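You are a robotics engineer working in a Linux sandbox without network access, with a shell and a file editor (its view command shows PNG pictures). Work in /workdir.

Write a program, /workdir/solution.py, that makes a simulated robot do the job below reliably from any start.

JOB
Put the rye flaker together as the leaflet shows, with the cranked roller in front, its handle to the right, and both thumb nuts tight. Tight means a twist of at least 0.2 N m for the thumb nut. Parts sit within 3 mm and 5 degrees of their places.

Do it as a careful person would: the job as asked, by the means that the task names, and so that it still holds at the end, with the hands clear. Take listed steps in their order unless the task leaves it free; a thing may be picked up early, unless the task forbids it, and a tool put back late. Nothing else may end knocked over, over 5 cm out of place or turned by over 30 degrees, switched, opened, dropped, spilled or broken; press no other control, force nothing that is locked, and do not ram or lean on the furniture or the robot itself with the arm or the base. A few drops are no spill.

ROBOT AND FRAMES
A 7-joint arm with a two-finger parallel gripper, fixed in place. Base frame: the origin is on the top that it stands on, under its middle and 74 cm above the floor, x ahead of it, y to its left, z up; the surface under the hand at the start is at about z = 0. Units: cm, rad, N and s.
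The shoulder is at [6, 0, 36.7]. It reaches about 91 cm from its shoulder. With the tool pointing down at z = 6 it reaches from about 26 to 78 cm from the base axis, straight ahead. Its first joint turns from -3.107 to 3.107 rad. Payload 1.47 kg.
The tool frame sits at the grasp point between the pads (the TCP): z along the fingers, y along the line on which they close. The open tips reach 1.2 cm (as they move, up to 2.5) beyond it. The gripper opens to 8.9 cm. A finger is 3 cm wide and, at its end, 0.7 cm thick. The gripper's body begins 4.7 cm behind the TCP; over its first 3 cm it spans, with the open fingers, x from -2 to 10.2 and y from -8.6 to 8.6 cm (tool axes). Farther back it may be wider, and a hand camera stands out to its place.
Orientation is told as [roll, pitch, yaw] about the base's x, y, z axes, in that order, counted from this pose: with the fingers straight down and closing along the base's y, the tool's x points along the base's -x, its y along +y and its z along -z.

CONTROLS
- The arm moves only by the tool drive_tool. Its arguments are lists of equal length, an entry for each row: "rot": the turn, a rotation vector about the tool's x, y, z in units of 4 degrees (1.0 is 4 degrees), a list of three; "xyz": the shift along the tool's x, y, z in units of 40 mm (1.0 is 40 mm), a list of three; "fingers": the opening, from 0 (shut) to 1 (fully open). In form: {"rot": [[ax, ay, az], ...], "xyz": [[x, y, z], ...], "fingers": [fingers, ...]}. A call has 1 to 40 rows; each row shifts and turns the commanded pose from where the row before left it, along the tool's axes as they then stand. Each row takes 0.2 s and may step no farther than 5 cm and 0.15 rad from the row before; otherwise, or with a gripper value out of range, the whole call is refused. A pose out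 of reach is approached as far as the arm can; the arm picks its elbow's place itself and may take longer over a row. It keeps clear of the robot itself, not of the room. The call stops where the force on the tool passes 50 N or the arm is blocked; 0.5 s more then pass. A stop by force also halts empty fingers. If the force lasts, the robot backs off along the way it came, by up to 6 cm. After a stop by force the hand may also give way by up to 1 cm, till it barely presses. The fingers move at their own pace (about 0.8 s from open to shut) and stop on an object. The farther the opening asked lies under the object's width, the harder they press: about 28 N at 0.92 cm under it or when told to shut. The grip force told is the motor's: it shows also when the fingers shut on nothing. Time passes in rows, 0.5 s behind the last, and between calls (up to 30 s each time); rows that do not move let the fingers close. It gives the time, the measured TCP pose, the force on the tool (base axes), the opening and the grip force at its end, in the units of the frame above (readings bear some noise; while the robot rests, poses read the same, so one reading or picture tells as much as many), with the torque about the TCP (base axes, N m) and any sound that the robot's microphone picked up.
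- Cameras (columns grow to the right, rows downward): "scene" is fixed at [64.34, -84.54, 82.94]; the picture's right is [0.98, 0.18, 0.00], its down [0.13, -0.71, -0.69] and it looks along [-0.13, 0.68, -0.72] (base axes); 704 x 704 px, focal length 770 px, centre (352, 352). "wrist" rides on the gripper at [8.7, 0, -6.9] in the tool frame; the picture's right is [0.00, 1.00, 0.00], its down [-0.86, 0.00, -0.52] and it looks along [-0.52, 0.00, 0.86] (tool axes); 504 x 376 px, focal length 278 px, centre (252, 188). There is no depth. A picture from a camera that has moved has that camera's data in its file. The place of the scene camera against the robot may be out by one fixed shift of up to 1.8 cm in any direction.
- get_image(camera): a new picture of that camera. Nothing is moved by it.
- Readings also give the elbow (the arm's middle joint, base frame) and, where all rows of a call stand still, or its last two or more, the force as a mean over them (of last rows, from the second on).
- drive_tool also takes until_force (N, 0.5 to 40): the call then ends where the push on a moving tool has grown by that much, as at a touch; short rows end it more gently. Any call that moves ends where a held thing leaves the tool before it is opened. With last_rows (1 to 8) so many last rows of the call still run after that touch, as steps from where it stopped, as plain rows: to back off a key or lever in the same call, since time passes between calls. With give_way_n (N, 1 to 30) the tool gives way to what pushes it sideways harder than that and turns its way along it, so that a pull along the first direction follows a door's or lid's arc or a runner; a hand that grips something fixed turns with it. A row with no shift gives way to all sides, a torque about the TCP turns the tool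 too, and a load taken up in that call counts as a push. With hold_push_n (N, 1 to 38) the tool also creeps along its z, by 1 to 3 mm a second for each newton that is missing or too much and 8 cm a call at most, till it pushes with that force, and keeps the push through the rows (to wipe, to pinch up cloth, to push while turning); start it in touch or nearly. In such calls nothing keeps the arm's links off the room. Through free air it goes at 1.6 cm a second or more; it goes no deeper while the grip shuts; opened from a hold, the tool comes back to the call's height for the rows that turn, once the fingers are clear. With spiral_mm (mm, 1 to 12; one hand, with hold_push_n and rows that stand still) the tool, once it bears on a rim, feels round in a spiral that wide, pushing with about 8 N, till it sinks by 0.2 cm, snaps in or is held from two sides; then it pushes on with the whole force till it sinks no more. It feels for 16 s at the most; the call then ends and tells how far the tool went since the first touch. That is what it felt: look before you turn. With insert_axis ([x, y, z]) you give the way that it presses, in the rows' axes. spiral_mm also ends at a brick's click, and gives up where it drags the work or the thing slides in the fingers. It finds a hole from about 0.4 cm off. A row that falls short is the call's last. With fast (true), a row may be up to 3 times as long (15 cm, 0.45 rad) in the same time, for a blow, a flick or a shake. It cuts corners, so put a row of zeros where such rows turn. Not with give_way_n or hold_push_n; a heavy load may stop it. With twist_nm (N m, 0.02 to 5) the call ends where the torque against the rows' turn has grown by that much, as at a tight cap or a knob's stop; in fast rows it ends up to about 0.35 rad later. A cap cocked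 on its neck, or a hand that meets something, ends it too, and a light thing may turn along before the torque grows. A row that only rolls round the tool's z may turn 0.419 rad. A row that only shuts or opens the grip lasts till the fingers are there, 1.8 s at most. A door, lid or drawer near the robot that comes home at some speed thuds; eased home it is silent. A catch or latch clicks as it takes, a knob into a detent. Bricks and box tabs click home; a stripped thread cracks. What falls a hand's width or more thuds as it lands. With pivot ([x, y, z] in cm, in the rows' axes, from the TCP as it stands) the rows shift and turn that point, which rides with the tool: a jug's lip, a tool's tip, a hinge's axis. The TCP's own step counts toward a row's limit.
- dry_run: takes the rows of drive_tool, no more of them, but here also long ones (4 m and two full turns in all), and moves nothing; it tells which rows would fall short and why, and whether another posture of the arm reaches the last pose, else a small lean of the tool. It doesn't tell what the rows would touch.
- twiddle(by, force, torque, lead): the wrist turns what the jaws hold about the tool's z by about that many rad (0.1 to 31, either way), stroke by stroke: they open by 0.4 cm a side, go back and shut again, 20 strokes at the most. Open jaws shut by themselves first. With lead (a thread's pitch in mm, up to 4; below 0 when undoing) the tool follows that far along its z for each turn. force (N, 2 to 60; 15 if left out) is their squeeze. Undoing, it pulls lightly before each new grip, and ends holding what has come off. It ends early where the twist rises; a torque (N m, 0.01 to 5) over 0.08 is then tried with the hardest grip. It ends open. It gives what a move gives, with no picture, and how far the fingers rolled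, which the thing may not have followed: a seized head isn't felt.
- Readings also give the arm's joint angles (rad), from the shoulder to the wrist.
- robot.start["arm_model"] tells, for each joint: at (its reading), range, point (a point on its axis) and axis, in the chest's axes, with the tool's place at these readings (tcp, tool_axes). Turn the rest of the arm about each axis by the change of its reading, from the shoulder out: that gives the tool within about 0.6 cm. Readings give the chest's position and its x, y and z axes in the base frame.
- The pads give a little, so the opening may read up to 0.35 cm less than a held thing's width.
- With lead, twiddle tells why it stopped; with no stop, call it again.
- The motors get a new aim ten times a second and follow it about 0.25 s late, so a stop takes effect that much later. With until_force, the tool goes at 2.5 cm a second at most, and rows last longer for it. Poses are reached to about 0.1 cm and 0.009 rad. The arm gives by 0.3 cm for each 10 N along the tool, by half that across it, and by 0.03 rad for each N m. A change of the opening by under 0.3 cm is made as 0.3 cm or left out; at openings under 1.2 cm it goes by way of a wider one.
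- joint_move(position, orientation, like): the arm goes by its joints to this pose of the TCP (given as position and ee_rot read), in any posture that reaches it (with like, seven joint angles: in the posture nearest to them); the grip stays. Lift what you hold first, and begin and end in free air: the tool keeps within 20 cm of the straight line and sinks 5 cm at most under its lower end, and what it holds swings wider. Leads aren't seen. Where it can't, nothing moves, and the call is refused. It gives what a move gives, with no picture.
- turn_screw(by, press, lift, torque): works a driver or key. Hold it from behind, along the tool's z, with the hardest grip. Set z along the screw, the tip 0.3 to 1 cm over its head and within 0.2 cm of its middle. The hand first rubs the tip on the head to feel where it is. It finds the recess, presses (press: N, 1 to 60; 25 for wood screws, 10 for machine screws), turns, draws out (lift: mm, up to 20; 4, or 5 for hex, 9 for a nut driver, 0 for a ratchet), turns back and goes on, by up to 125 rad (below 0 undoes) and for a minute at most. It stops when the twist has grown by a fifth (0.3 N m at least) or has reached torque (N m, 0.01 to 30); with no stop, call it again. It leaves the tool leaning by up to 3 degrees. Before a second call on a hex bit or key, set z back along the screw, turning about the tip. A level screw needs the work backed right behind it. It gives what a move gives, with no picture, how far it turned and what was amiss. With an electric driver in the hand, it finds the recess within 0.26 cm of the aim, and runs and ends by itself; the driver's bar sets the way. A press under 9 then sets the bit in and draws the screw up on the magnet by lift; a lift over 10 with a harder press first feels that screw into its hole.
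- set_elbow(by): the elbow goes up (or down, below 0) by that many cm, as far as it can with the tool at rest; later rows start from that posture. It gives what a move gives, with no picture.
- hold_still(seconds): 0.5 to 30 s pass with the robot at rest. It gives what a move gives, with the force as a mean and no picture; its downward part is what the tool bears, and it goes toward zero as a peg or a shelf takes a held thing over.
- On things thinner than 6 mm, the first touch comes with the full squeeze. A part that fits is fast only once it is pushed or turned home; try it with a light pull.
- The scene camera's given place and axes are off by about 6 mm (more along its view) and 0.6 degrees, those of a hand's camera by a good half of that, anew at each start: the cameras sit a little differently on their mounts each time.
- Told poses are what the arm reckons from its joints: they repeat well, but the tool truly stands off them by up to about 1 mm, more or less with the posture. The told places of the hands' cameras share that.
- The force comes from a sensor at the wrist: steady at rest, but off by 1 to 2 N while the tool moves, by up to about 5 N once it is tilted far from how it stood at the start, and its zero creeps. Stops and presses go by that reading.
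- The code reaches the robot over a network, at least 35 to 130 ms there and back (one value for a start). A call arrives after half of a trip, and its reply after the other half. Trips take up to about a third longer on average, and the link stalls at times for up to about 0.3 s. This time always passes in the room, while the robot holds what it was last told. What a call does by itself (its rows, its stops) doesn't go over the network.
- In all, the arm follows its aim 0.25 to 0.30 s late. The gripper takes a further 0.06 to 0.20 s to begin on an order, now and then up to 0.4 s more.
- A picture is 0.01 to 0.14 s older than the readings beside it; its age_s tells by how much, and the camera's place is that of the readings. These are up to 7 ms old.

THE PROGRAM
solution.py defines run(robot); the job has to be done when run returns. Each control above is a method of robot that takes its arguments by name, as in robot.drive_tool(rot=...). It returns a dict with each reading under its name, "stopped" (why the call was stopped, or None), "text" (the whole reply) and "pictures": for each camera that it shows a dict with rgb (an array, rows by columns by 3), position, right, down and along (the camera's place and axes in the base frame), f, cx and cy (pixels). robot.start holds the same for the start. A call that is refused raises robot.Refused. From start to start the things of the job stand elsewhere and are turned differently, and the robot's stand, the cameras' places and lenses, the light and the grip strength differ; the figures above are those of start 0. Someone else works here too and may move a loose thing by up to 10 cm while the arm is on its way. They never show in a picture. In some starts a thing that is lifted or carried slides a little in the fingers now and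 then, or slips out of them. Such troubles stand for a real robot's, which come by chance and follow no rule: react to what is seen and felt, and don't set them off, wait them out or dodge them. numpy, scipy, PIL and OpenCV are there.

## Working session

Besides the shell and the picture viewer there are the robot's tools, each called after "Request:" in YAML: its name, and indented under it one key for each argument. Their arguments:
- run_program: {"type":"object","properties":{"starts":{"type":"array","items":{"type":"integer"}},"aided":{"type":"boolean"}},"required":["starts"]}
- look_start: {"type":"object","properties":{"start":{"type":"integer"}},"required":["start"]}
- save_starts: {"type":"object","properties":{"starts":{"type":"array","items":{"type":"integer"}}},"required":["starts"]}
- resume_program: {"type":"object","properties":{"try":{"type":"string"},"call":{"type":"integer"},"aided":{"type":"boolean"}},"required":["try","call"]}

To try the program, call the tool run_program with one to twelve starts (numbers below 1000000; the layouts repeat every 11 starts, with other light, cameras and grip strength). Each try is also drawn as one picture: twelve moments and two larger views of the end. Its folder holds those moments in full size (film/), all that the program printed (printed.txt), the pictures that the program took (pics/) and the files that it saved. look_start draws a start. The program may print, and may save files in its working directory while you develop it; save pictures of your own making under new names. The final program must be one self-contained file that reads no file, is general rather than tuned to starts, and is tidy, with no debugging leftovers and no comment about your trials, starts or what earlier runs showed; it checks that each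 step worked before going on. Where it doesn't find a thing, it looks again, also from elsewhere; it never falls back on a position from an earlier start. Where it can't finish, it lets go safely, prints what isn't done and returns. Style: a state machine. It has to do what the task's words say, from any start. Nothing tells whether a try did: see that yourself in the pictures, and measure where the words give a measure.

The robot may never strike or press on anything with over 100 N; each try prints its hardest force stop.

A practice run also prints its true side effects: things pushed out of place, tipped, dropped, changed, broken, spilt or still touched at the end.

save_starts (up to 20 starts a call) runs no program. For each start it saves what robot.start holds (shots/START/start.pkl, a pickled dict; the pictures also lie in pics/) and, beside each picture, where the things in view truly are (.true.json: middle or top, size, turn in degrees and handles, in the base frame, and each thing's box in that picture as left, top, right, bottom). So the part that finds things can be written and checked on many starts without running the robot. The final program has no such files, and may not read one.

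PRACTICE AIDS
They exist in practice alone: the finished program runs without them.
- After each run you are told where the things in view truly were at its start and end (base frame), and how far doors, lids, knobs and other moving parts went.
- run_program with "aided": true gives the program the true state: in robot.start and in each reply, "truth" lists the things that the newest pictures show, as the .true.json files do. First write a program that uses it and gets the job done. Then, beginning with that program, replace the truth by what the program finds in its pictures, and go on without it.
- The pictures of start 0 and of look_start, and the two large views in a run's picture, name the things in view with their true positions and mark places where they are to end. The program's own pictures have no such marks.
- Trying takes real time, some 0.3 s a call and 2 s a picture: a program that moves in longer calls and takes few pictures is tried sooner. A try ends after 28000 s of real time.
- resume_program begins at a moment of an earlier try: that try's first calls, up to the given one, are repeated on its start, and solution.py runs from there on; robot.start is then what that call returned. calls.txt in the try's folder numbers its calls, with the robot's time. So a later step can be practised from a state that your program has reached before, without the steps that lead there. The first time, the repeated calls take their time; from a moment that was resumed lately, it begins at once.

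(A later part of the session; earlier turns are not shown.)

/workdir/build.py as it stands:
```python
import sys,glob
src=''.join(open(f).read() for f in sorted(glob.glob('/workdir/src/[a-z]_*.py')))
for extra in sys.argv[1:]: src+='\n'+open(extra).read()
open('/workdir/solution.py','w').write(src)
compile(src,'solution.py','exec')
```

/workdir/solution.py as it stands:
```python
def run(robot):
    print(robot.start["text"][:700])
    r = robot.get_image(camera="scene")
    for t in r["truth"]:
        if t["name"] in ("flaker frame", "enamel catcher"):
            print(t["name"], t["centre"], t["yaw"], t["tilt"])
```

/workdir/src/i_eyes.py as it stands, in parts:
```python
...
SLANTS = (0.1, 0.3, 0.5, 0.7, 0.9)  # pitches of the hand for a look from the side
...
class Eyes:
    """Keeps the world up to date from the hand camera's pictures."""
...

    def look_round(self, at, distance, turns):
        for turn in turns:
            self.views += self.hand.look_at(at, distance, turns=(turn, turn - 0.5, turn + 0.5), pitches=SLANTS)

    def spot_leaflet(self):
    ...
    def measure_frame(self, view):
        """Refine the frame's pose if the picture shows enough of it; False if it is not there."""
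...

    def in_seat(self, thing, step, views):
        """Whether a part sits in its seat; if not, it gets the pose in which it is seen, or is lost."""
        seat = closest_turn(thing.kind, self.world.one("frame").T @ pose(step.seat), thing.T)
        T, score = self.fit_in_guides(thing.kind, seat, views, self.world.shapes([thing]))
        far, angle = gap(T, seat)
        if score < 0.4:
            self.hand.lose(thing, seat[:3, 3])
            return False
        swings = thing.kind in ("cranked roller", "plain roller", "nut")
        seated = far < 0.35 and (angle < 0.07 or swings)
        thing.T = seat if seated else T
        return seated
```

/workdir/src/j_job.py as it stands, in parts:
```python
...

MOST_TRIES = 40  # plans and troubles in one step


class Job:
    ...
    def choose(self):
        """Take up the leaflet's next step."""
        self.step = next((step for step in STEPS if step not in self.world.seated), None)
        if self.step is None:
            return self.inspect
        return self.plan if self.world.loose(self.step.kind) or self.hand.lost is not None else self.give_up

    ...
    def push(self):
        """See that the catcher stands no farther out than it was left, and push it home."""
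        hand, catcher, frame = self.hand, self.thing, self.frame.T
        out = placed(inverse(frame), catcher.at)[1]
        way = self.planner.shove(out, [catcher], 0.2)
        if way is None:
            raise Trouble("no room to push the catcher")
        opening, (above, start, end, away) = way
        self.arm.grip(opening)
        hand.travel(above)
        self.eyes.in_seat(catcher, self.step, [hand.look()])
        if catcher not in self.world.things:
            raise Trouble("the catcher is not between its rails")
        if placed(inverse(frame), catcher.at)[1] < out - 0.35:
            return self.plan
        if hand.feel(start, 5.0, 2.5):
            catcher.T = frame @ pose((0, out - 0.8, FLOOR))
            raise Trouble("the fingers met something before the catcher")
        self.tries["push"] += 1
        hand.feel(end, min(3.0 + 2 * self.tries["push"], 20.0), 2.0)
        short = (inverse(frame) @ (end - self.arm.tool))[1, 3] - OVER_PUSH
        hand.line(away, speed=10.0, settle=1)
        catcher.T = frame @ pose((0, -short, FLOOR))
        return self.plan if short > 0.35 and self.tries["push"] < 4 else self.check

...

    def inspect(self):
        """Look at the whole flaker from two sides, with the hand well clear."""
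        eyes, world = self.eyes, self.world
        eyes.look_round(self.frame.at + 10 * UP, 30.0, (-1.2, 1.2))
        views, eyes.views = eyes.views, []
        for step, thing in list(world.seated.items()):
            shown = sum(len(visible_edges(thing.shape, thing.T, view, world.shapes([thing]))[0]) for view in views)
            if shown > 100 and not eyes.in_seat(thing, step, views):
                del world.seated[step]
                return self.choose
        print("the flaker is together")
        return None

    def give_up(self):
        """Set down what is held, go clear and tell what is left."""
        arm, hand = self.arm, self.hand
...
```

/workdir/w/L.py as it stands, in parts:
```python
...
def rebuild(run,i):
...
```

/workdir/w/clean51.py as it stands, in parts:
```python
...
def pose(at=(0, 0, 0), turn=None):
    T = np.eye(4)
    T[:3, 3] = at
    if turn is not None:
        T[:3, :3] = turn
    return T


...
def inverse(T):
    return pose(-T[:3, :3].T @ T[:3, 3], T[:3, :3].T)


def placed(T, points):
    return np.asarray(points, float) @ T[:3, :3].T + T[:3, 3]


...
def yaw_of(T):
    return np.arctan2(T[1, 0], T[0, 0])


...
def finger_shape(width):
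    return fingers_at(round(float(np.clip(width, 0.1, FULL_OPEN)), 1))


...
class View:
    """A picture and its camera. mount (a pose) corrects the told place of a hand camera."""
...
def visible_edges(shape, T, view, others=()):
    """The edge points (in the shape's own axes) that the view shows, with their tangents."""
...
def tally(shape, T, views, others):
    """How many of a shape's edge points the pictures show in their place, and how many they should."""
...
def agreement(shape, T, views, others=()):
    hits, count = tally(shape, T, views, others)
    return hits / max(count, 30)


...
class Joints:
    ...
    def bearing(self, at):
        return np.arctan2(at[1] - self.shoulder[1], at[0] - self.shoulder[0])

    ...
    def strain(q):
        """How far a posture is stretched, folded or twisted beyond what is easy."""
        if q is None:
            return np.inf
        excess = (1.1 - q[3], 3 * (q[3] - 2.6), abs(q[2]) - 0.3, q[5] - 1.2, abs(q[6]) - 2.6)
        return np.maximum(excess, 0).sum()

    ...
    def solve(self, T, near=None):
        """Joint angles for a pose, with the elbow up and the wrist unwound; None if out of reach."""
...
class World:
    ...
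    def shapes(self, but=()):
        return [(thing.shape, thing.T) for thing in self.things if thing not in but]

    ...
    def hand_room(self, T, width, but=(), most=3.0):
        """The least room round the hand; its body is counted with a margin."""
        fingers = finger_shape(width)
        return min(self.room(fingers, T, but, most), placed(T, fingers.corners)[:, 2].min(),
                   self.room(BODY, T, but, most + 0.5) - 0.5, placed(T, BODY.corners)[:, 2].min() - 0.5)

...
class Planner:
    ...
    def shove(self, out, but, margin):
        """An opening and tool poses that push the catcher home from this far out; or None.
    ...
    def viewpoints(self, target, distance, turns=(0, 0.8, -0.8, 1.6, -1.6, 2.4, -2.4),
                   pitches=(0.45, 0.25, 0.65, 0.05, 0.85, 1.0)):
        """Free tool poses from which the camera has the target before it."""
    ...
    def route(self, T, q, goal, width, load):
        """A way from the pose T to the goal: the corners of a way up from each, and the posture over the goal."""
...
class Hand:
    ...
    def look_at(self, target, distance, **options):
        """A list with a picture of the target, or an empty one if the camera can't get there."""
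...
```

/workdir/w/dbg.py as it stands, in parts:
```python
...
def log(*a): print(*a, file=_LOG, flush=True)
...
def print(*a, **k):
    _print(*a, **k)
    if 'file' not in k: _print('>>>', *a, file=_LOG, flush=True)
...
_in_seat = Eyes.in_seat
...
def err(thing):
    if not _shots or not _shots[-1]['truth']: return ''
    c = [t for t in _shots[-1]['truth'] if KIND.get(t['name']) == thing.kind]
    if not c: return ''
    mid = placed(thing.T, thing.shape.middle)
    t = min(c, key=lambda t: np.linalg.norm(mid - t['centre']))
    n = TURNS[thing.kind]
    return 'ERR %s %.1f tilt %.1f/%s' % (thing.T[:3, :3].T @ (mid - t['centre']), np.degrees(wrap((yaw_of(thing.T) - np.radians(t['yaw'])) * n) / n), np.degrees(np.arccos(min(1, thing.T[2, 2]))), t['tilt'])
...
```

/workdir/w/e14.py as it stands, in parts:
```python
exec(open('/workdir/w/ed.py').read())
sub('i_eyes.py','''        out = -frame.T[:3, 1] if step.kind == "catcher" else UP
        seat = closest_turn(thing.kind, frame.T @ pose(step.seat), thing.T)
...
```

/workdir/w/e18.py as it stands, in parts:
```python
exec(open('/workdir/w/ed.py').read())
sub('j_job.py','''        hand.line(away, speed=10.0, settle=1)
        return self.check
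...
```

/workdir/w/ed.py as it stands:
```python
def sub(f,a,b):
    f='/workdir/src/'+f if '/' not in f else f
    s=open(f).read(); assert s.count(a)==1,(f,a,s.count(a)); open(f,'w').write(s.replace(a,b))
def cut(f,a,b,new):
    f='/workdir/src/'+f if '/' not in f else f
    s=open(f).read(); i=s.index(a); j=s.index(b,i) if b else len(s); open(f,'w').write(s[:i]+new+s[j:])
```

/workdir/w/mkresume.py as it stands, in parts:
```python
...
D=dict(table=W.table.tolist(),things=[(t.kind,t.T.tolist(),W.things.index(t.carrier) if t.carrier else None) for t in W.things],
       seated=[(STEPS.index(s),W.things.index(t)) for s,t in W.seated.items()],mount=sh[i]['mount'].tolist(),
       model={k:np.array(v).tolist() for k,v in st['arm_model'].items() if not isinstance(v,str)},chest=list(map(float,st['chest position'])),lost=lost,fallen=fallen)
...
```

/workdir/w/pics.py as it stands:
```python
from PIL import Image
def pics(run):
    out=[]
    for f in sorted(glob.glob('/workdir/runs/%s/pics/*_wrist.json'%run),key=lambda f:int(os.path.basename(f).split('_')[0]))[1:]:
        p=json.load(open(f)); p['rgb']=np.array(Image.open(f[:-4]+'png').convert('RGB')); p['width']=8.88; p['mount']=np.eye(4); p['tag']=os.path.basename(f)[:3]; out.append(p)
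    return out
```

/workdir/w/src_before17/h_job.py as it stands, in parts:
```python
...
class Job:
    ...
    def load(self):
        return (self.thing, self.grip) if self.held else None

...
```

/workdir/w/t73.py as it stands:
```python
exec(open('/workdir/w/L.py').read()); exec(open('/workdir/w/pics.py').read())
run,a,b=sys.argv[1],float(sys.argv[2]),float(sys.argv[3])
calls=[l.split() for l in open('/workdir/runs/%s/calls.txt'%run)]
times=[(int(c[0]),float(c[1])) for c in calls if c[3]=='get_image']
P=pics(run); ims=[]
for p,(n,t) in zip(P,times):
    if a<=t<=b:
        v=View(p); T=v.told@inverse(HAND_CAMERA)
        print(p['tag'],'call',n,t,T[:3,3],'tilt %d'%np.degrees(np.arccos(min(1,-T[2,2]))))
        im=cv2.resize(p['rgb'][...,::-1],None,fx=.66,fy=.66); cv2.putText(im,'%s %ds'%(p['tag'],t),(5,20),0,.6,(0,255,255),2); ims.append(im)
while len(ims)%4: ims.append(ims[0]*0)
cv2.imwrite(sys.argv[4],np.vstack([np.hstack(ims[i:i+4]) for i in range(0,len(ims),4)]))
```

```bash
cd /workdir && grep -a -A42 "== screw" runs/052_start124/log.txt | head -44 | cut -c1-170
```

```text
== screw nut nut
380 drive 6 {'until_force': 4.0} t 591.8 [35.66 37.29 15.83] F [0.1 0.3 0.5] w 2.6 28.1 q  stopped in row 6: the force on the tool changed by as much as was asked; the co
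381 twidd 0 {'by': 22.0, 'force': 20.0, 'torque': 0.32, 'lead': 0.8} t 651.8 [35.65 37.25 15.56] F [ 0.1  0.1 -0.1] w 3.87 0.1 q   {'fingers rolled': 16.232, 'strokes': 6
   TEXT fingers rolled: 16.232 | strokes: 6 [-0.01, 0.01, 0.01]
382 twidd 0 {'by': 22.0, 'force': 20.0, 'torque': 0.32, 'lead': 0.8} t 713.4 [35.66 37.27 15.38] F [0.  0.1 0.1] w 3.87 0.0 q   {'fingers rolled': 15.708, 'strokes': 6}
   TEXT fingers rolled: 15.708 | strokes: 6 [0.0, 0.0, 0.01]
383 drive 1  t 714.2 [35.66 37.27 15.38] F [0.  0.2 0. ] w 3.87 0.0 q   
384 drive 31  t 721.0 [35.61 37.24 15.35] F [ 0.1  0.2 -0.3] w 3.87 0.0 q   
385 drive 1  t 721.8 [35.55 37.32 15.27] F [ 0.   0.3 -0.2] w 3.87 0.1 q   
386 drive 1  t 723.0 [35.57 37.34 15.28] F [ 0.6  0.9 -0.1] w 2.56 28.2 q   
387 drive 2  t 724.0 [35.57 37.34 15.28] F [ 0.9  1.3 -0.2] w 2.56 27.6 q   
388 drive 22 {'twist_nm': 0.22} t 729.0 [35.72 37.23 15.22] F [ 3.   1.4 -0.1] w 2.56 27.7 q   
389 drive 1  t 730.2 [35.58 37.3  15.32] F [ 0.2  0.1 -0.1] w 3.76 0.1 q   
390 drive 1  t 731.0 [35.59 37.3  15.32] F [ 0.2  0.  -0.2] w 3.76 0.1 q   
391 drive 22  t 736.2 [35.61 37.3  15.31] F [0.1 0.1 0.2] w 3.76 0.1 q   
392 drive 1  t 737.0 [35.61 37.31 15.34] F [ 0.   0.  -0.2] w 3.76 0.0 q   
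393 drive 1  t 738.1 [35.61 37.31 15.34] F [-0.3 -0.2  0.1] w 2.56 27.5 q   
394 drive 2  t 739.1 [35.61 37.31 15.34] F [-0.2 -0.2  0.1] w 2.56 27.9 q   
395 drive 22 {'twist_nm': 0.22} t 744.2 [35.65 37.29 15.32] F [0.2 0.6 0.1] w 2.56 28.4 q  stopped in row 22: the torque grew by the amount asked; the commanded pose is n
396 drive 3 {'twist_nm': 0.32} t 745.3 [35.64 37.3  15.31] F [ 1.2 -0.2 -0.1] w 2.56 27.8 q  stopped in row 3: the torque grew by the amount asked; the commanded pose is 
397 drive 1  t 746.2 [35.59 37.33 15.29] F [ 0.1  0.3 -0.1] w 3.76 0.1 q   
398 drive 1  t 747.0 [35.6  37.33 15.3 ] F [0.1 0.2 0. ] w 3.76 0.1 q   
399 drive 22  t 752.0 [35.58 37.32 15.24] F [0.2 0.2 0. ] w 3.76 0.1 q   
400 drive 1  t 752.8 [35.61 37.3  15.27] F [0.1 0.1 0. ] w 3.76 0.1 q   
401 drive 1  t 754.0 [35.62 37.31 15.27] F [ 0.2 -0.1 -0.1] w 2.6 27.6 q   
402 drive 2  t 755.0 [35.62 37.31 15.27] F [0.2 0.1 1.1] w 2.6 27.7 q   
403 drive 22 {'twist_nm': 0.22} t 756.3 [35.63 37.3  15.27] F [ 0.3 -0.4 -0.1] w 2.56 27.4 q  stopped in row 2: the torque grew by the amount asked; the commanded pose is
404 drive 3 {'twist_nm': 0.32} t 757.9 [35.62 37.38 15.27] F [-0.3 -0.4  0.5] w 2.56 28.1 q   
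405 drive 1  t 758.9 [35.62 37.38 15.26] F [ 0.2  0.  -0.1] w 3.76 0.2 q   
406 drive 1  t 759.6 [35.62 37.38 15.26] F [ 0.1  0.  -0.2] w 3.76 0.1 q   
407 drive 1  t 761.0 [35.62 37.38 15.26] F [ 0.1  0.  -0.2] w 3.45 0.1 q   
408 drive 1  t 761.8 [35.62 37.38 15.26] F [ 0.1  0.  -0.2] w 3.45 0.1 q   
409 drive 7  t 763.8 [35.56 37.33 22.3 ] F [ 0.1  0.1 -0.4] w 3.45 0.1 q   
== check nut nut
410 picture 90
    fit frame score 0.78 d [ 0.02 -0.06 -0.  ] r [ 0.   -0.    0.08]
    frame True [39.19 31.55 -0.06] -106.4 ERR [ 0.04 -0.06 -0.06] -0.4 tilt 0.0/0
    fit nut score 0.87 d [ 0.01 -0.01 -0.04] r [-0.2  -0.29 -0.  ]
    fit nut score 0.66 d [-0.08  0.01 -0.27] r [ 1.36 -0.14 -0.  ]
    fit nut score 0.35 d [ 0.    0.   -0.03] r [-0.25  0.09 -0.  ]
    fit nut score 0.28 d [-0.05  0.01 -0.1 ] r [-0.22 -0.15  0.  ]
    fit nut score 0.11 d [0.08 0.03 0.03] r [ 0.06  0.24 -0.  ]
    fit nut score 0.10 d [0.08 0.08 0.03] r [-0.15  0.14  0.  ]
--
```

```bash
cd /workdir && python3 build.py && cat > w/t92.py <<'E'
exec(open('/workdir/w/L.py').read())
runs=['048_start%d'%s for s in range(99,108)]+['047_start97','047_start98']
for run in runs:
    sh,J,W,P=rebuild(run,-1); c=W.one('catcher'); W.unknown=8.5; F=W.one('frame').T; t0=time.process_time()
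    way=P.shove(-.4,[c],.2)
    if way:
        o,tools=way; A=inverse(F)@tools[2]
        r=P.route(View(sh[-1]).told@inverse(HAND_CAMERA),J.solve(View(sh[-1]).told@inverse(HAND_CAMERA)),tools[0],o,None)
        print(run,len(W.seated),'open',o,'lean %.2f'%np.arccos(-A[2,2]),'cam side %.1f'%A[1,0],A[:3,3],'room %.2f %.2f'%(W.hand_room(tools[0],o,[c]),W.hand_room(tools[2],o,[c])),'route',r is not None,'%.1fs'%(time.process_time()-t0))
    else: print(run,len(W.seated),'NONE')
E
python3 w/t92.py
```

```text
048_start99 13 open 2.8 lean 0.45 cam side -0.9 [ 0.   -7.67  5.5 ] room 1.45 0.71 route True 0.6s
048_start100 13 open 2.8 lean 0.45 cam side -0.9 [ 0.   -7.67  5.5 ] room 1.45 0.71 route True 0.6s
048_start101 13 open 2.8 lean 0.45 cam side -0.9 [ 0.   -7.67  5.5 ] room 1.44 0.71 route True 0.5s
048_start102 13 open 2.8 lean 0.45 cam side -0.9 [ 0.   -7.67  5.5 ] room 1.45 0.71 route True 0.6s
048_start103 12 open 2.8 lean 0.45 cam side 0.9 [ 0.   -7.67  5.5 ] room 1.45 0.71 route True 0.7s
048_start104 13 open 2.8 lean 0.45 cam side -0.9 [ 0.   -7.67  5.5 ] room 1.45 0.71 route True 0.5s
048_start105 13 open 2.8 lean 0.45 cam side -0.9 [ 0.   -7.67  5.5 ] room 1.45 0.71 route True 0.5s
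048_start106 13 open 2.8 lean 0.45 cam side -0.9 [ 0.   -7.67  5.5 ] room 1.45 0.71 route True 0.6s
048_start107 13 open 2.8 lean 0.45 cam side -0.9 [-0.   -7.67  5.5 ] room 1.44 0.71 route True 0.6s
047_start97 13 open 2.8 lean 0.45 cam side -0.9 [ 0.   -7.67  5.5 ] room 1.45 0.71 route True 0.5s
047_start98 13 open 2.8 lean 0.45 cam side -0.9 [ 0.   -7.67  5.5 ] room 1.45 0.71 route True 0.6s
```

```bash
cd /workdir && cat w/mkresume.py; tail -12 runs/051_start124/calls.txt; grep -a -A400 "== inspect" runs/052_start124/log.txt | grep -a "in_seat\|picture\|fit catcher" | head -40 | cut -c1-120
```

```text
exec(open('/workdir/w/L.py').read())
import base64,zlib
run,i=sys.argv[1],int(sys.argv[2]); lost=[float(x) for x in sys.argv[3].split(',')]; fallen=sys.argv[4:]
sh,J,W,P=rebuild(run,i); st=pickle.load(open('/workdir/runs/%s/start.pkl'%run,'rb'))
D=dict(table=W.table.tolist(),things=[(t.kind,t.T.tolist(),W.things.index(t.carrier) if t.carrier else None) for t in W.things],
       seated=[(STEPS.index(s),W.things.index(t)) for s,t in W.seated.items()],mount=sh[i]['mount'].tolist(),
       model={k:np.array(v).tolist() for k,v in st['arm_model'].items() if not isinstance(v,str)},chest=list(map(float,st['chest position'])),lost=lost,fallen=fallen)
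blob=base64.b64encode(zlib.compress(json.dumps(D).encode())).decode()
open('/workdir/w/resume.py','w').write('''
import base64,zlib,json
_D=json.loads(zlib.decompress(base64.b64decode(%r)))
def _rise(self):
    W=self.world; D=_D
    class V:
        def table_points(s): return np.array(D['table'])
    W.things=[Thing(k,np.array(T)) for k,T,_ in D['things']]
    for t,(_,_,c) in zip(W.things,D['things']): t.carrier=None if c is None else W.things[c]
    W.seated={STEPS[s]:W.things[t] for s,t in D['seated']}; W.add_table(V()); self.hand.mount[:]=D['mount']
    self.hand.lost=np.array(D['lost']+[0.]); self.fallen=set(D['fallen']); _H0.append(len(W.seated))
    self.step=next(s for s in STEPS if s not in W.seated); self.thing=W.things[0]; self.grip=grips('nut',np.eye(4),np.eye(4))[0]
    return self.find
Job.rise=_rise; _H0=[]
_ch=Job.choose
def _choose(self): return None if len(self.world.seated)>_H0[0] else _ch(self)
Job.choose=_choose
_run=run
def run(robot):
    s=dict(robot.start); s['arm_model']=_D['model']; s['chest position']=_D['chest']
    class R:
        start=s; Refused=robot.Refused
        def __getattr__(_,n): return getattr(robot,n)
    _run(R())
'''%blob)
print('call',sh[i]['n'])
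593 1170.2 s drive_tool
594 1171.7 s drive_tool
595 1172.7 s drive_tool
596 1173.5 s drive_tool
597 1175.5 s drive_tool
598 1175.5 s get_image
599 1177.1 s drive_tool
600 1181.3 s joint_move
601 1181.3 s get_image
602 1182.2 s drive_tool
603 1186.0 s joint_move
604 1186.0 s get_image
485 picture 103
488 picture 104
    in_seat cranked roller True ERR [-0.16 -0.16 -0.03] -0.4 tilt 0.0/0
    in_seat plate True ERR [-0.02 -0.13 -0.06] -0.4 tilt 0.0/0
    in_seat nut True ERR [-0.1  -0.1  -0.06] 9.6 tilt 0.0/0
    in_seat nut True ERR [ 0.03 -0.09 -0.05] -11.4 tilt 0.0/0
    in_seat hopper True ERR [ 0.05 -0.   -0.06] -0.4 tilt 0.0/0
```

```bash
cd /workdir && python3 - <<'E'
exec(open('w/ed.py').read())
cut('j_job.py','''    def inspect(self):''','''        print("the flaker is together")''','''    def inspect(self):
        """Look at the whole flaker from its front left and right; the work may have shaken the catcher out a little."""
        eyes, world, frame = self.eyes, self.world, self.frame
        front = yaw_of(frame.T) - PI / 2 - self.arm.joints.bearing(frame.at)
        eyes.look_round(frame.at + 8 * UP, 30.0, (front - 0.6, front + 0.6))
        views, eyes.views = eyes.views, []
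        for view in views:
            eyes.measure_frame(view)
        for step, thing in list(world.seated.items()):
            shown = sum(len(visible_edges(thing.shape, thing.T, view, world.shapes([thing]))[0]) for view in views)
            strict = step.kind == "catcher" and self.tries["push"] < MOST_PUSHES
            if shown > 100 and not eyes.in_seat(thing, step, views, 0.2 if strict else 0.35):
                del world.seated[step]
                return self.choose
''')
sub('j_job.py','''self.tries["push"] < 4 else''','''self.tries["push"] < MOST_PUSHES else''')
sub('j_job.py','''MOST_TRIES = 40  # plans and troubles in one step
''','''MOST_TRIES = 40  # plans and troubles in one step
MOST_PUSHES = 4  # after so many the catcher is as far in as it goes
''')
sub('i_eyes.py','''    def in_seat(self, thing, step, views):''','''    def in_seat(self, thing, step, views, within=0.35):''')
sub('i_eyes.py','''seated = far < 0.35 and''','''seated = far < within and''')
sub('/workdir/w/dbg2.py' if 'def in_seat' in open('/workdir/w/dbg2.py').read() else '/workdir/w/dbg.py','''def in_seat(self, thing, step, views):
    ok = _in_seat(self, thing, step, views); log('    in_seat', thing.kind, ok, err(thing)); return ok''','''def in_seat(self, thing, step, views, *a):
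    ok = _in_seat(self, thing, step, views, *a); log('    in_seat', thing.kind, ok, err(thing)); return ok
_fig = Eyes.fit_in_guides
def fit_in_guides(self, kind, seat, views, others):
    T, sc = _fig(self, kind, seat, views, others); log('    guides', kind, '%.2f' % sc, (inverse(seat) @ T)[:3, 3], len(views)); return T, sc
Eyes.fit_in_guides = fit_in_guides''')
E
awk 'length>120' src/*.py
cat > w/t93.py <<'E'
exec(open('/workdir/w/L.py').read())
runs=['048_start%d'%s for s in range(99,108)]+['047_start97','047_start98']
for run in runs:
    sh,J,W,P=rebuild(run,-1); c=W.one('catcher'); W.unknown=8.5; F=W.one('frame'); out=[]
    front=yaw_of(F.T)-PI/2-J.bearing(F.at)
    for turn in (front-.6,front+.6):
        T=next(P.viewpoints(F.at+8*UP,30.,turns=(turn,turn-.5,turn+.5),pitches=SLANTS),None)
        if T is None: out.append('NONE'); continue
        v=view(sh[-1]); v.told=T@HAND_CAMERA; v.blockers=[(finger_shape(8.88),T),(STAND,np.eye(4))]
        out.append('%s n %d strain %.1f'%(placed(inverse(F.T),v.eye).round(),len(visible_edges(c.shape,c.T,v,W.shapes([c]))[0]),J.strain(J.solve(T))))
    print(run,*out)
E
python3 w/t93.py
```

```text
048_start99 [-6. -9. 36.] n 38 strain 0.1 [ 6. -9. 36.] n 38 strain 0.0
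048_start100 [-6. -8. 36.] n 36 strain 0.0 [ 6. -8. 36.] n 36 strain 0.0
048_start101 [-6. -8. 36.] n 36 strain 0.0 [ 6. -8. 36.] n 36 strain 0.0
048_start102 [-6. -9. 37.] n 38 strain 0.0 [ 6. -9. 37.] n 38 strain 0.1
048_start103 [-6. -8. 36.] n 36 strain 0.0 [ 6. -8. 36.] n 36 strain 0.0
048_start104 [-6. -8. 37.] n 36 strain 0.0 [ 6. -8. 37.] n 36 strain 0.0
048_start105 [-6. -8. 37.] n 36 strain 0.0 [ 2. -4. 38.] n 8 strain 0.9
048_start106 [-6. -8. 37.] n 36 strain 0.0 [ 6. -8. 37.] n 36 strain 0.2
048_start107 [-6. -8. 37.] n 36 strain 0.0 [ 6. -8. 37.] n 36 strain 0.8
047_start97 [-6. -8. 37.] n 36 strain 0.0 [ 5. -8. 37.] n 36 strain 0.0
047_start98 [-6. -8. 36.] n 36 strain 0.0 [ 6. -9. 36.] n 38 strain 1.0
```

```bash
cd /workdir && sed -i 's/F.at+8\*UP,30.,turns=(turn,turn-.5,turn+.5),pitches=SLANTS/placed(F.T,(0,-4,8)),D,turns=(turn,turn-.5,turn+.5),pitches=PP/; s/front-.6,front+.6/front-A,front+A/; 2i D,A,PP=eval(sys.argv[1])' w/t93.py && for a in "30,.5,(-.25,-.1,.05,.2)" "30,.5,(-.1,0,.1,.2)"; do echo $a; python3 w/t93.py "$a"; done
```

```text
30,.5,(-.25,-.1,.05,.2)
048_start99 [-11. -20.  31.] n 89 strain 0.3 [  8. -22.  31.] n 91 strain 0.0
048_start100 [ -9. -21.  31.] n 91 strain 0.2 [ 10. -20.  31.] n 92 strain 0.1
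048_start101 [ -8. -21.  31.] n 91 strain 0.3 [ 10. -20.  31.] n 89 strain 0.0
048_start102 [ -8. -22.  31.] n 91 strain 0.0 [ 11. -21.  31.] n 89 strain 0.2
048_start103 [-10. -20.  31.] n 91 strain 0.0 [  8. -21.  31.] n 91 strain 0.3
048_start104 [ -8. -22.  31.] n 91 strain 0.2 [ 10. -20.  31.] n 89 strain 0.0
048_start105 [ -9. -21.  31.] n 91 strain 0.0 [ 10. -21.  31.] n 91 strain 0.8
048_start106 [ -8. -22.  32.] n 91 strain 0.0 [ 10. -21.  32.] n 90 strain 0.0
048_start107 [ -8. -21.  31.] n 91 strain 0.0 [ 10. -20.  31.] n 92 strain 0.5
047_start97 [-11. -20.  31.] n 89 strain 0.5 [  7. -22.  31.] n 90 strain 0.0
047_start98 [ -9. -21.  31.] n 91 strain 0.0 [  8. -18.  33.] n 84 strain 0.7
30,.5,(-.1,0,.1,.2)
048_start99 [ -9. -17.  34.] n 84 strain 0.0 [  7. -18.  34.] n 90 strain 0.0
048_start100 [ -7. -18.  34.] n 85 strain 0.0 [  8. -17.  34.] n 83 strain 0.0
048_start101 [ -6. -18.  34.] n 87 strain 0.0 [  8. -17.  34.] n 83 strain 0.0
048_start102 [ -7. -19.  34.] n 90 strain 0.0 [  9. -18.  34.] n 84 strain 0.0
048_start103 [ -8. -17.  34.] n 83 strain 0.0 [  7. -18.  34.] n 85 strain 0.0
048_start104 [ -7. -18.  34.] n 87 strain 0.0 [  8. -17.  34.] n 83 strain 0.0
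048_start105 [ -7. -18.  34.] n 87 strain 0.0 [  8. -17.  34.] n 83 strain 0.3
048_start106 [ -7. -18.  34.] n 87 strain 0.0 [  8. -17.  34.] n 83 strain 0.0
048_start107 [ -7. -18.  34.] n 84 strain 0.0 [  8. -17.  34.] n 83 strain 0.6
047_start97 [ -9. -17.  34.] n 81 strain 0.1 [  6. -18.  34.] n 87 strain 0.0
047_start98 [ -7. -18.  33.] n 88 strain 0.0 [  8. -18.  33.] n 84 strain 0.7
```

```bash
cd /workdir && python3 - <<'E'
exec(open('w/ed.py').read())
sub('j_job.py','''        eyes.look_round(frame.at + 8 * UP, 30.0, (front - 0.6, front + 0.6))
''','''        eyes.look_round(placed(frame.T, (0, -4, 8)), 30.0, (front - 0.6, front, front + 0.6), (-0.1, -0.25, 0.05, 0.2))
''')
sub('j_job.py','''"""Look at the whole flaker from its front left and right; the work may have shaken the catcher out a little."""''','''"""Look at the whole flaker from the front, where it also shows if the catcher has crept out again."""''')
sub('i_eyes.py','''    def look_round(self, at, distance, turns):
        for turn in turns:
            self.views += self.hand.look_at(at, distance, turns=(turn, turn - 0.5, turn + 0.5), pitches=SLANTS)
''','''    def look_round(self, at, distance, turns, pitches=SLANTS):
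        for turn in turns:
            self.views += self.hand.look_at(at, distance, turns=(turn, turn - 0.5, turn + 0.5), pitches=pitches)
''')
E
awk 'length>120' src/*.py
python3 w/mkresume.py 052_start124 104 0,0 && python3 - <<'E'
s=open('/workdir/w/resume.py').read()
s=s.replace("self.hand.lost=np.array(D['lost']+[0.]);","W.unknown=8.5; self.tries['push']=1;").replace("self.step=next(s for s in STEPS if s not in W.seated); ","").replace("return self.find","return self.inspect").replace("Job.choose=_choose","")
open('/workdir/w/resume.py','w').write(s)
E
python3 build.py w/dbg.py w/dbg2.py w/resume.py
```

```text
call 488
```

Request:
resume_program:
  try: "051_start124"
  call: 598

```text
start 124: the program ran to its end; ended at 1303 s after 61 calls; force stops 0; side effects: none; picture: runs/055_start124/film.png
truly, at the start (base frame, cm): flaker frame middle [37.1, 32.2, 6.9], turned -106.0 degrees; enamel catcher middle [47.4, 64.5, 1.7], turned -14.0 degrees; bronze bearing middle [43.2, 17.4, 1.5], turned 72.0 degrees; black keeper middle [37.5, 71.9, 1.3], turned -21.0 degrees; green panel middle [24.4, 47.8, 3.3], turned -95.0 degrees; bronze bearing middle [18.6, 34.4, 1.5], turned 12.0 degrees; black keeper middle [18.8, 63.3, 1.3], turned 142.0 degrees; green panel middle [29.9, 47.2, 3.3], turned -95.0 degrees; cranked roller middle [37.9, 1.9, 5.4], turned -96.0 degrees; plain roller middle [45.8, 4.0, 7.8], turned -96.0 degrees; top plate middle [23.5, 4.8, 1.1], turned -16.0 degrees; copper hopper middle [25.0, -10.9, 3.6], turned -97.0 degrees; thumb nut middle [9.3, 31.0, 0.8], turned 142.0 degrees; thumb nut middle [28.2, 19.5, 0.8], turned 123.0 degrees; panel holder middle [27.2, 47.5, 1.1], turned -95.0 degrees
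truly, at the end (base frame, cm): flaker frame middle [37.2, 32.2, 6.9], turned -106.0 degrees; enamel catcher middle [38.3, 31.8, 3.1], turned -107.0 degrees; bronze bearing middle [40.6, 35.8, 7.5], turned -107.0 degrees; green panel middle [34.6, 32.9, 8.8], turned -107.0 degrees; black keeper middle [40.6, 35.7, 10.3], turned -106.0 degrees; cranked roller middle [36.5, 29.3, 6.1], turned -107.0 degrees; plain roller middle [41.3, 31.0, 8.5], turned 74.0 degrees; top plate middle [39.3, 31.5, 12.7], turned 73.0 degrees; copper hopper middle [39.3, 31.5, 16.0], turned 73.0 degrees; thumb nut middle [35.7, 37.3, 13.2], turned 35.0 degrees; thumb nut middle [26.1, 21.1, 0.8], turned 122.0 degrees; roller rest middle [42.0, 4.4, 4.0], turned -96.0 degrees; panel holder middle [27.2, 47.5, 1.1], turned -95.0 degrees; leaflet middle [60.9, 30.0, 13.3], turned -90.0 degrees
no way to bring the nut to its seat
not done: nut
```

```bash
cd /workdir && python3 w/t73.py 051_start124 826 1200 w/a.png | cut -c1-70; grep -a "guides\|in_seat\|^==\|>>>" runs/055_start124/log.txt | head -50 | cut -c1-100
```

```text
499 call 455 828.9 [29.34 26.22 21.42] tilt 5
503 call 459 848.8 [28.25 23.63  9.71] tilt 10
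506 call 462 851.6 [28.78 23.58  6.89] tilt 9
510 call 466 856.3 [29.42 23.9   2.85] tilt 10
517 call 472 866.4 [17.72 34.94  7.87] tilt 10
527 call 482 882.6 [11.83 35.25  7.91] tilt 45
530 call 485 885.2 [14.02 35.22  5.86] tilt 45
534 call 489 889.9 [16.82 35.09  2.98] tilt 44
540 call 495 901.6 [12.1  37.36  7.38] tilt 44
576 call 522 948.7 [ 4.03 35.86  8.51] tilt 38
582 call 527 956.4 [12.58 37.39  9.79] tilt 0
585 call 530 959.1 [12.68 37.41  6.83] tilt 0
589 call 534 963.8 [12.64 37.41  2.9 ] tilt 0
595 call 540 971.9 [42.82 25.86 18.2 ] tilt 0
597 call 542 973.6 [42.89 25.76 17.76] tilt 0
624 call 567 1136.0 [42.89 25.85 22.3 ] tilt 0
627 call 570 1140.6 [ 27.54 -11.12  13.8 ] tilt 20
630 call 573 1143.1 [ 26.52 -11.11  11.07] tilt 20
634 call 577 1147.8 [ 25.18 -10.9    7.25] tilt 19
641 call 584 1158.3 [38.89 31.64 22.55] tilt 19
644 call 586 1161.1 [38.92 31.66 22.11] tilt 19
656 call 598 1175.5 [38.98 31.65 26.71] tilt 19
659 call 601 1181.3 [41.32 30.62 30.64] tilt 5
662 call 604 1186.0 [38.4  33.64 30.63] tilt 5
== inspect None leaflet
    guides catcher 0.72 [-0.03 -0.52  0.03] 3
    in_seat catcher False 
== plan catcher leaflet
== push catcher catcher
    guides catcher 0.83 [-0.03 -0.   -0.05] 1
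    in_seat catcher True 
== check catcher catcher
    guides catcher 0.80 [-0.    0.05  0.08] 1
    in_seat catcher True 
== inspect None catcher
    guides cranked roller 0.77 [-0.08  0.05 -0.04] 3
    in_seat cranked roller True 
    guides panel 1.04 [-0.   -0.    0.02] 3
    in_seat panel True 
    guides plate 0.82 [ 0.01 -0.03 -0.02] 3
    in_seat plate True 
    guides nut 0.97 [-0.01  0.06 -0.16] 3
    in_seat nut True 
    guides nut 0.26 [ 0.01 -0.05  0.03] 3
    in_seat nut False 
== plan nut catcher
== find nut catcher
    guides nut 0.29 [ 0.07 -0.12 -0.  ] 3
== plan nut catcher
== drag nut nut
== plan nut nut
== find nut nut
== plan nut nut
== drag nut nut
>>> no way to bring the nut to its seat
== give_up nut nut
>>> not done: nut
```

View /workdir/w/a.png

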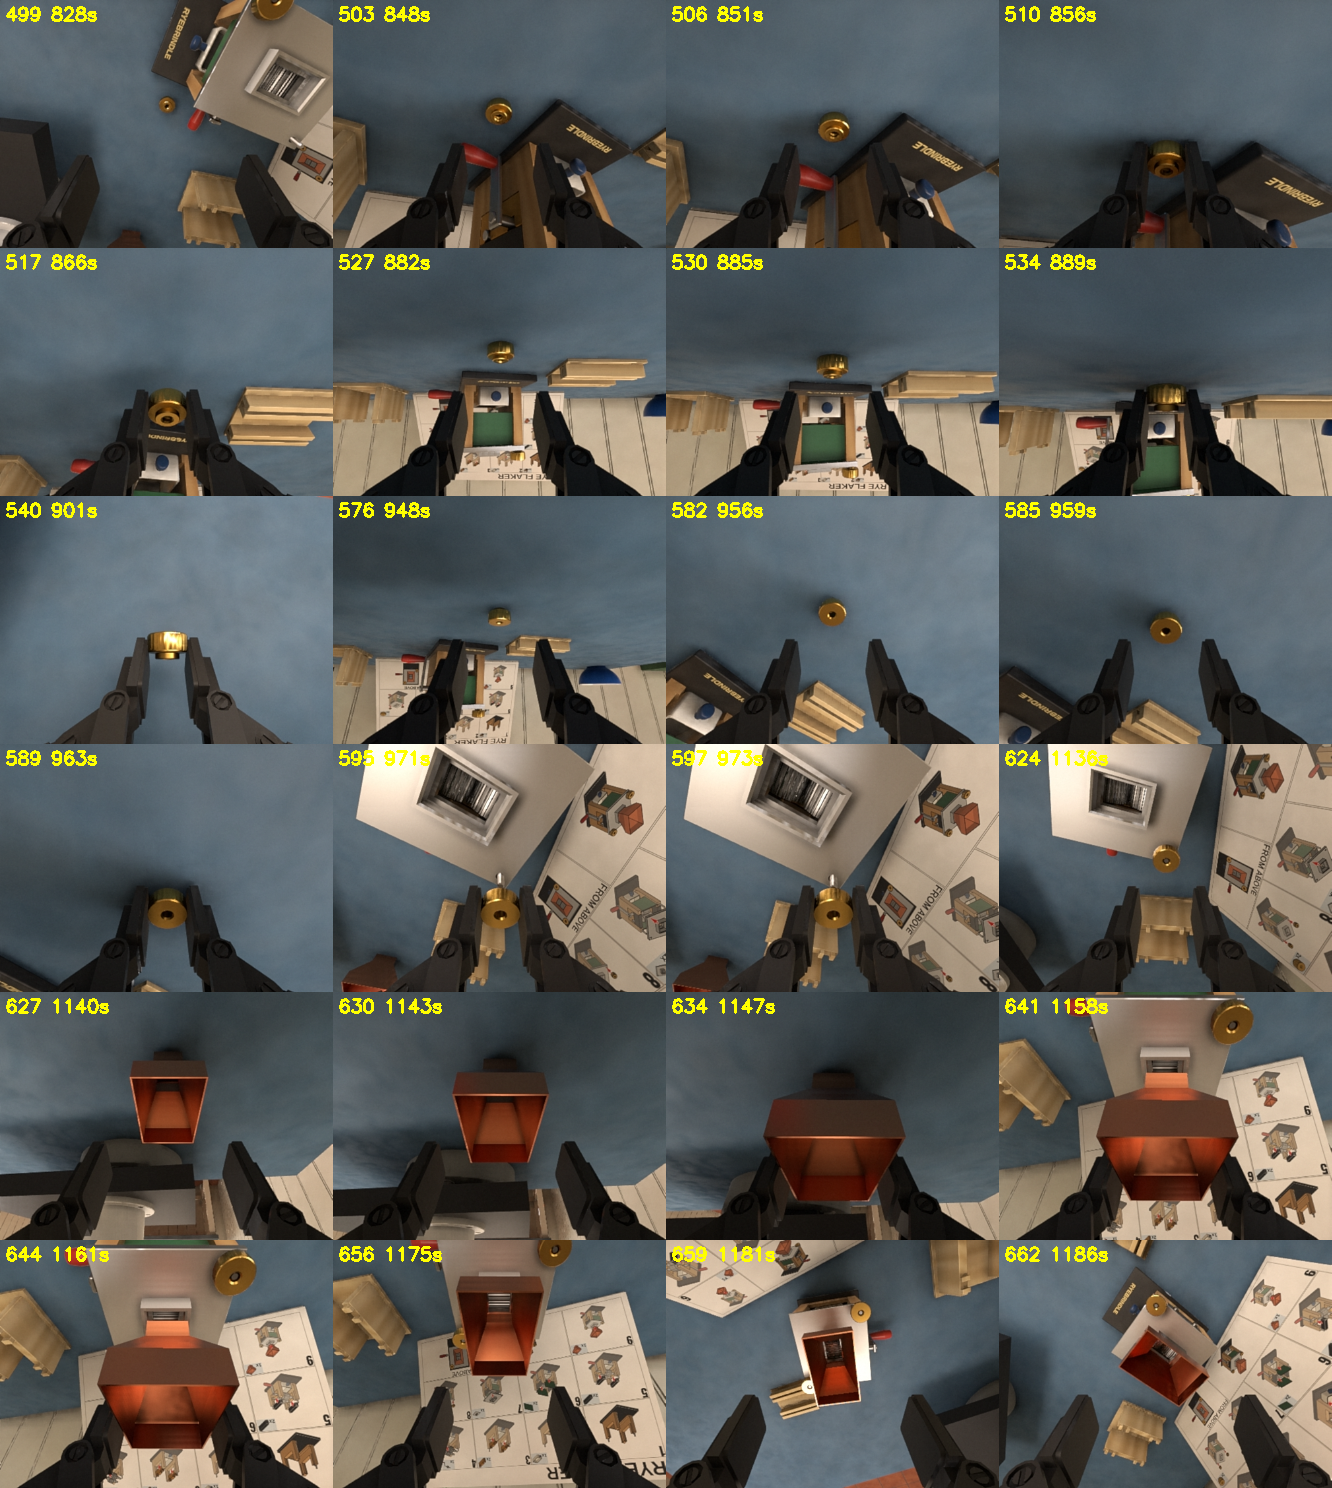

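```bash
cd /workdir && cat > w/t94.py <<'E'
exec(open('/workdir/w/L.py').read())
import types
run=sys.argv[1]; sh=load(run+'/')
groups=[[i] for i,p in enumerate(sh) if p['state'] in ('push',) or p['state']=='check' and sh[i-1]['state']=='push']
ins=[i for i,p in enumerate(sh) if p['state']=='inspect']; groups+=[ins[k:k+3] for k in range(0,len(ins),3)]
for g in groups:
    _,J,W,P=rebuild(run,g[0]); eyes=Eyes(types.SimpleNamespace(world=W)); views=[view(sh[i]) for i in g]; c=W.one('catcher')
    for v in views: eyes.measure_frame(v)
    seat=W.one('frame').T@pose((0,0,FLOOR)); others=W.shapes([c]); S=c.shape
    print(g,sh[g[0]]['state'],'eye',placed(inverse(seat),views[0].eye).round(),'n',tally(S,seat,views,others)[1])
    print('   agree',' '.join('%.1f:%.2f'%(y,agreement(S,seat@pose((0,y,0)),views,others)) for y in np.arange(-.9,.55,.1)))
    out=[]
    for d in (-.15,0,.15,.25,.3,.4,.6):
        s2=seat@pose((0,d,0)); T,sc=eyes.fit_in_guides('catcher',s2,views,others); out.append('%.2f->%.2f(z%.2f)'%(d,*(inverse(seat)@T)[1:3,3]))
    print('   ',*out)
E
python3 w/t94.py 055_start124; python3 w/show.py 055_start124 1,3 1.3
```

```text
Traceback (most recent call last):
  File "/workdir/w/t94.py", line 7, in <module>
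    _,J,W,P=rebuild(run,g[0]); eyes=Eyes(types.SimpleNamespace(world=W)); views=[view(sh[i]) for i in g]; c=W.one('catcher')
            ~~~~~~~^^^^^^^^^^
  File "<string>", line 35, in rebuild
KeyError: 'scene'
```

View /workdir/w/a.png

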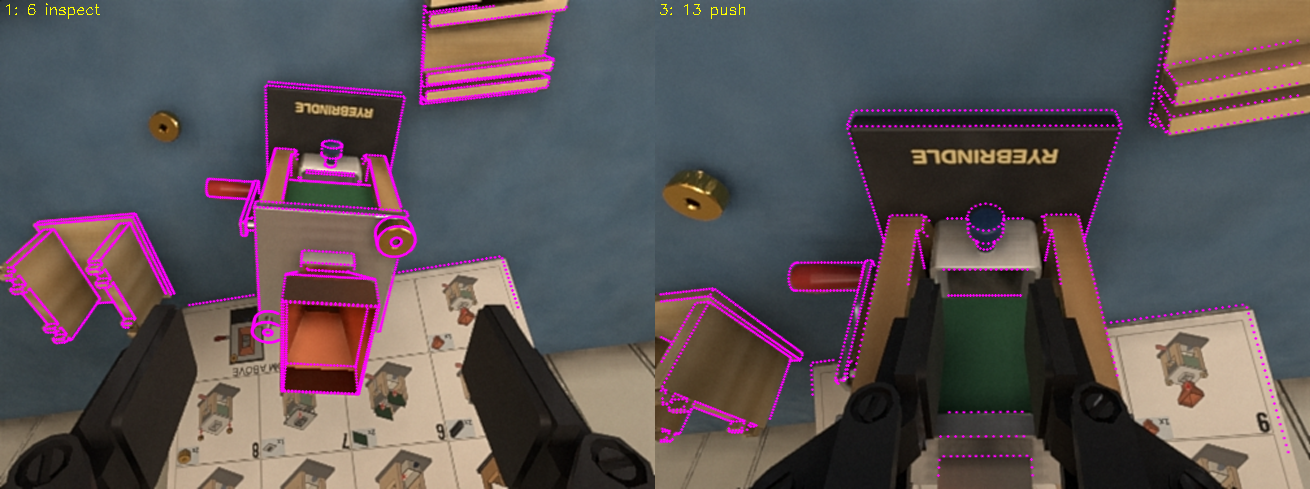

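```bash
cd /workdir && cp runs/052_start124/start.pkl runs/055_start124/start.pkl && python3 w/t94.py 055_start124; grep -a -A14 "== push" runs/055_start124/log.txt | cut -c1-150
```

```text
[3] push eye [  0. -20.  14.] n 66
   agree -0.9:0.18 -0.8:0.16 -0.7:0.23 -0.6:0.36 -0.5:0.22 -0.4:0.45 -0.3:0.61 -0.2:0.61 -0.1:0.48 -0.0:0.43 0.1:0.31 0.2:0.23 0.3:0.26 0.4:0.22 0.5:0.20
    -0.15->-0.14(z-0.03) 0.00->-0.02(z-0.07) 0.15->0.11(z-0.10) 0.25->0.19(z-0.12) 0.30->0.23(z-0.13) 0.40->-0.18(z-0.02) 0.60->-0.02(z-0.07)
[4] check eye [  0. -22.  15.] n 90
   agree -0.9:0.34 -0.8:0.34 -0.7:0.32 -0.6:0.34 -0.5:0.35 -0.4:0.34 -0.3:0.43 -0.2:0.47 -0.1:0.46 -0.0:0.46 0.1:0.64 0.2:0.71 0.3:0.72 0.4:0.62 0.5:0.46
    -0.15->-0.11(z0.11) 0.00->0.05(z0.08) 0.15->0.17(z0.04) 0.25->0.25(z0.02) 0.30->0.31(z-0.02) 0.40->0.39(z-0.04) 0.60->0.55(z-0.08)
[0, 1, 2] inspect eye [ -8. -18.  33.] n 254
   agree -0.9:0.44 -0.8:0.44 -0.7:0.43 -0.6:0.40 -0.5:0.60 -0.4:0.68 -0.3:0.65 -0.2:0.60 -0.1:0.49 -0.0:0.42 0.1:0.25 0.2:0.25 0.3:0.32 0.4:0.33 0.5:0.30
    -0.15->-0.27(z0.04) 0.00->-0.52(z0.03) 0.15->-0.44(z0.06) 0.25->-0.42(z0.06) 0.30->-0.41(z0.06) 0.40->-0.37(z0.07) 0.60->-0.52(z0.03)
[5, 6, 7] inspect eye [ -8. -17.  33.] n 253
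   agree -0.9:0.35 -0.8:0.38 -0.7:0.40 -0.6:0.43 -0.5:0.41 -0.4:0.44 -0.3:0.43 -0.2:0.44 -0.1:0.68 -0.0:0.67 0.1:0.62 0.2:0.53 0.3:0.48 0.4:0.36 0.5:0.25
    -0.15->-0.08(z0.04) 0.00->-0.05(z0.04) 0.15->-0.02(z0.03) 0.25->0.04(z0.04) 0.30->-0.11(z0.06) 0.40->-0.09(z0.05) 0.60->-0.05(z0.04)
== push catcher catcher
10 drive 1  t 1200.2 [29.58 30.24 27.69] F [0.4 0.  0.1] w 2.89 0.1 q   
    SWEEP True dq 0.00 real [ 0.92 -0.29  0.01  2.51 -0.07  0.84 -2.56] planned [ 0.92 -0.29  0.01  2.51 -0.07  0.84 -2.56] end [ 1.07 -0.06  0.02  2.
11 joint 0  t 1202.6 [29.81 34.33 23.35] F [ 0.4 -0.5 -0.1] w 2.89 0.0 q [ 1.  -0.1  0.1  2.4 -0.5  0.8 -1.4]  
12 drive 7  t 1204.6 [29.85 34.29 11.38] F [ 0.3 -0.1  0. ] w 2.89 0.0 q   
13 picture 3
    fit catcher score 0.75 d [-0.03 -0.   -0.05] r [ 0.68  0.12 -0.47]
    fit catcher score 0.73 d [-0.02  0.15  0.1 ] r [-0.57  0.23 -0.61]
    fit catcher score 0.23 d [-0.06 -0.05 -0.05] r [ 0.59 -0.33 -0.1 ]
    fit catcher score 0.27 d [-0.08  0.03  0.01] r [-0.43 -0.28 -0.64]
    fit catcher score 0.19 d [-0.04 -0.01 -0.01] r [ 0.19 -0.18 -0.07]
    fit catcher score 0.25 d [-0.11  0.02  0.05] r [-0.24 -0.42 -0.52]
    fit catcher score 0.34 d [-0.07 -0.02 -0.07] r [ 0.64 -0.23  0.04]
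    fit catcher score 0.23 d [-0.06  0.02 -0.03] r [ 0.06 -0.23  0.34]
    fit catcher score 0.24 d [-0.06  0.13 -0.03] r [-0.28 -0.28  0.04]
```

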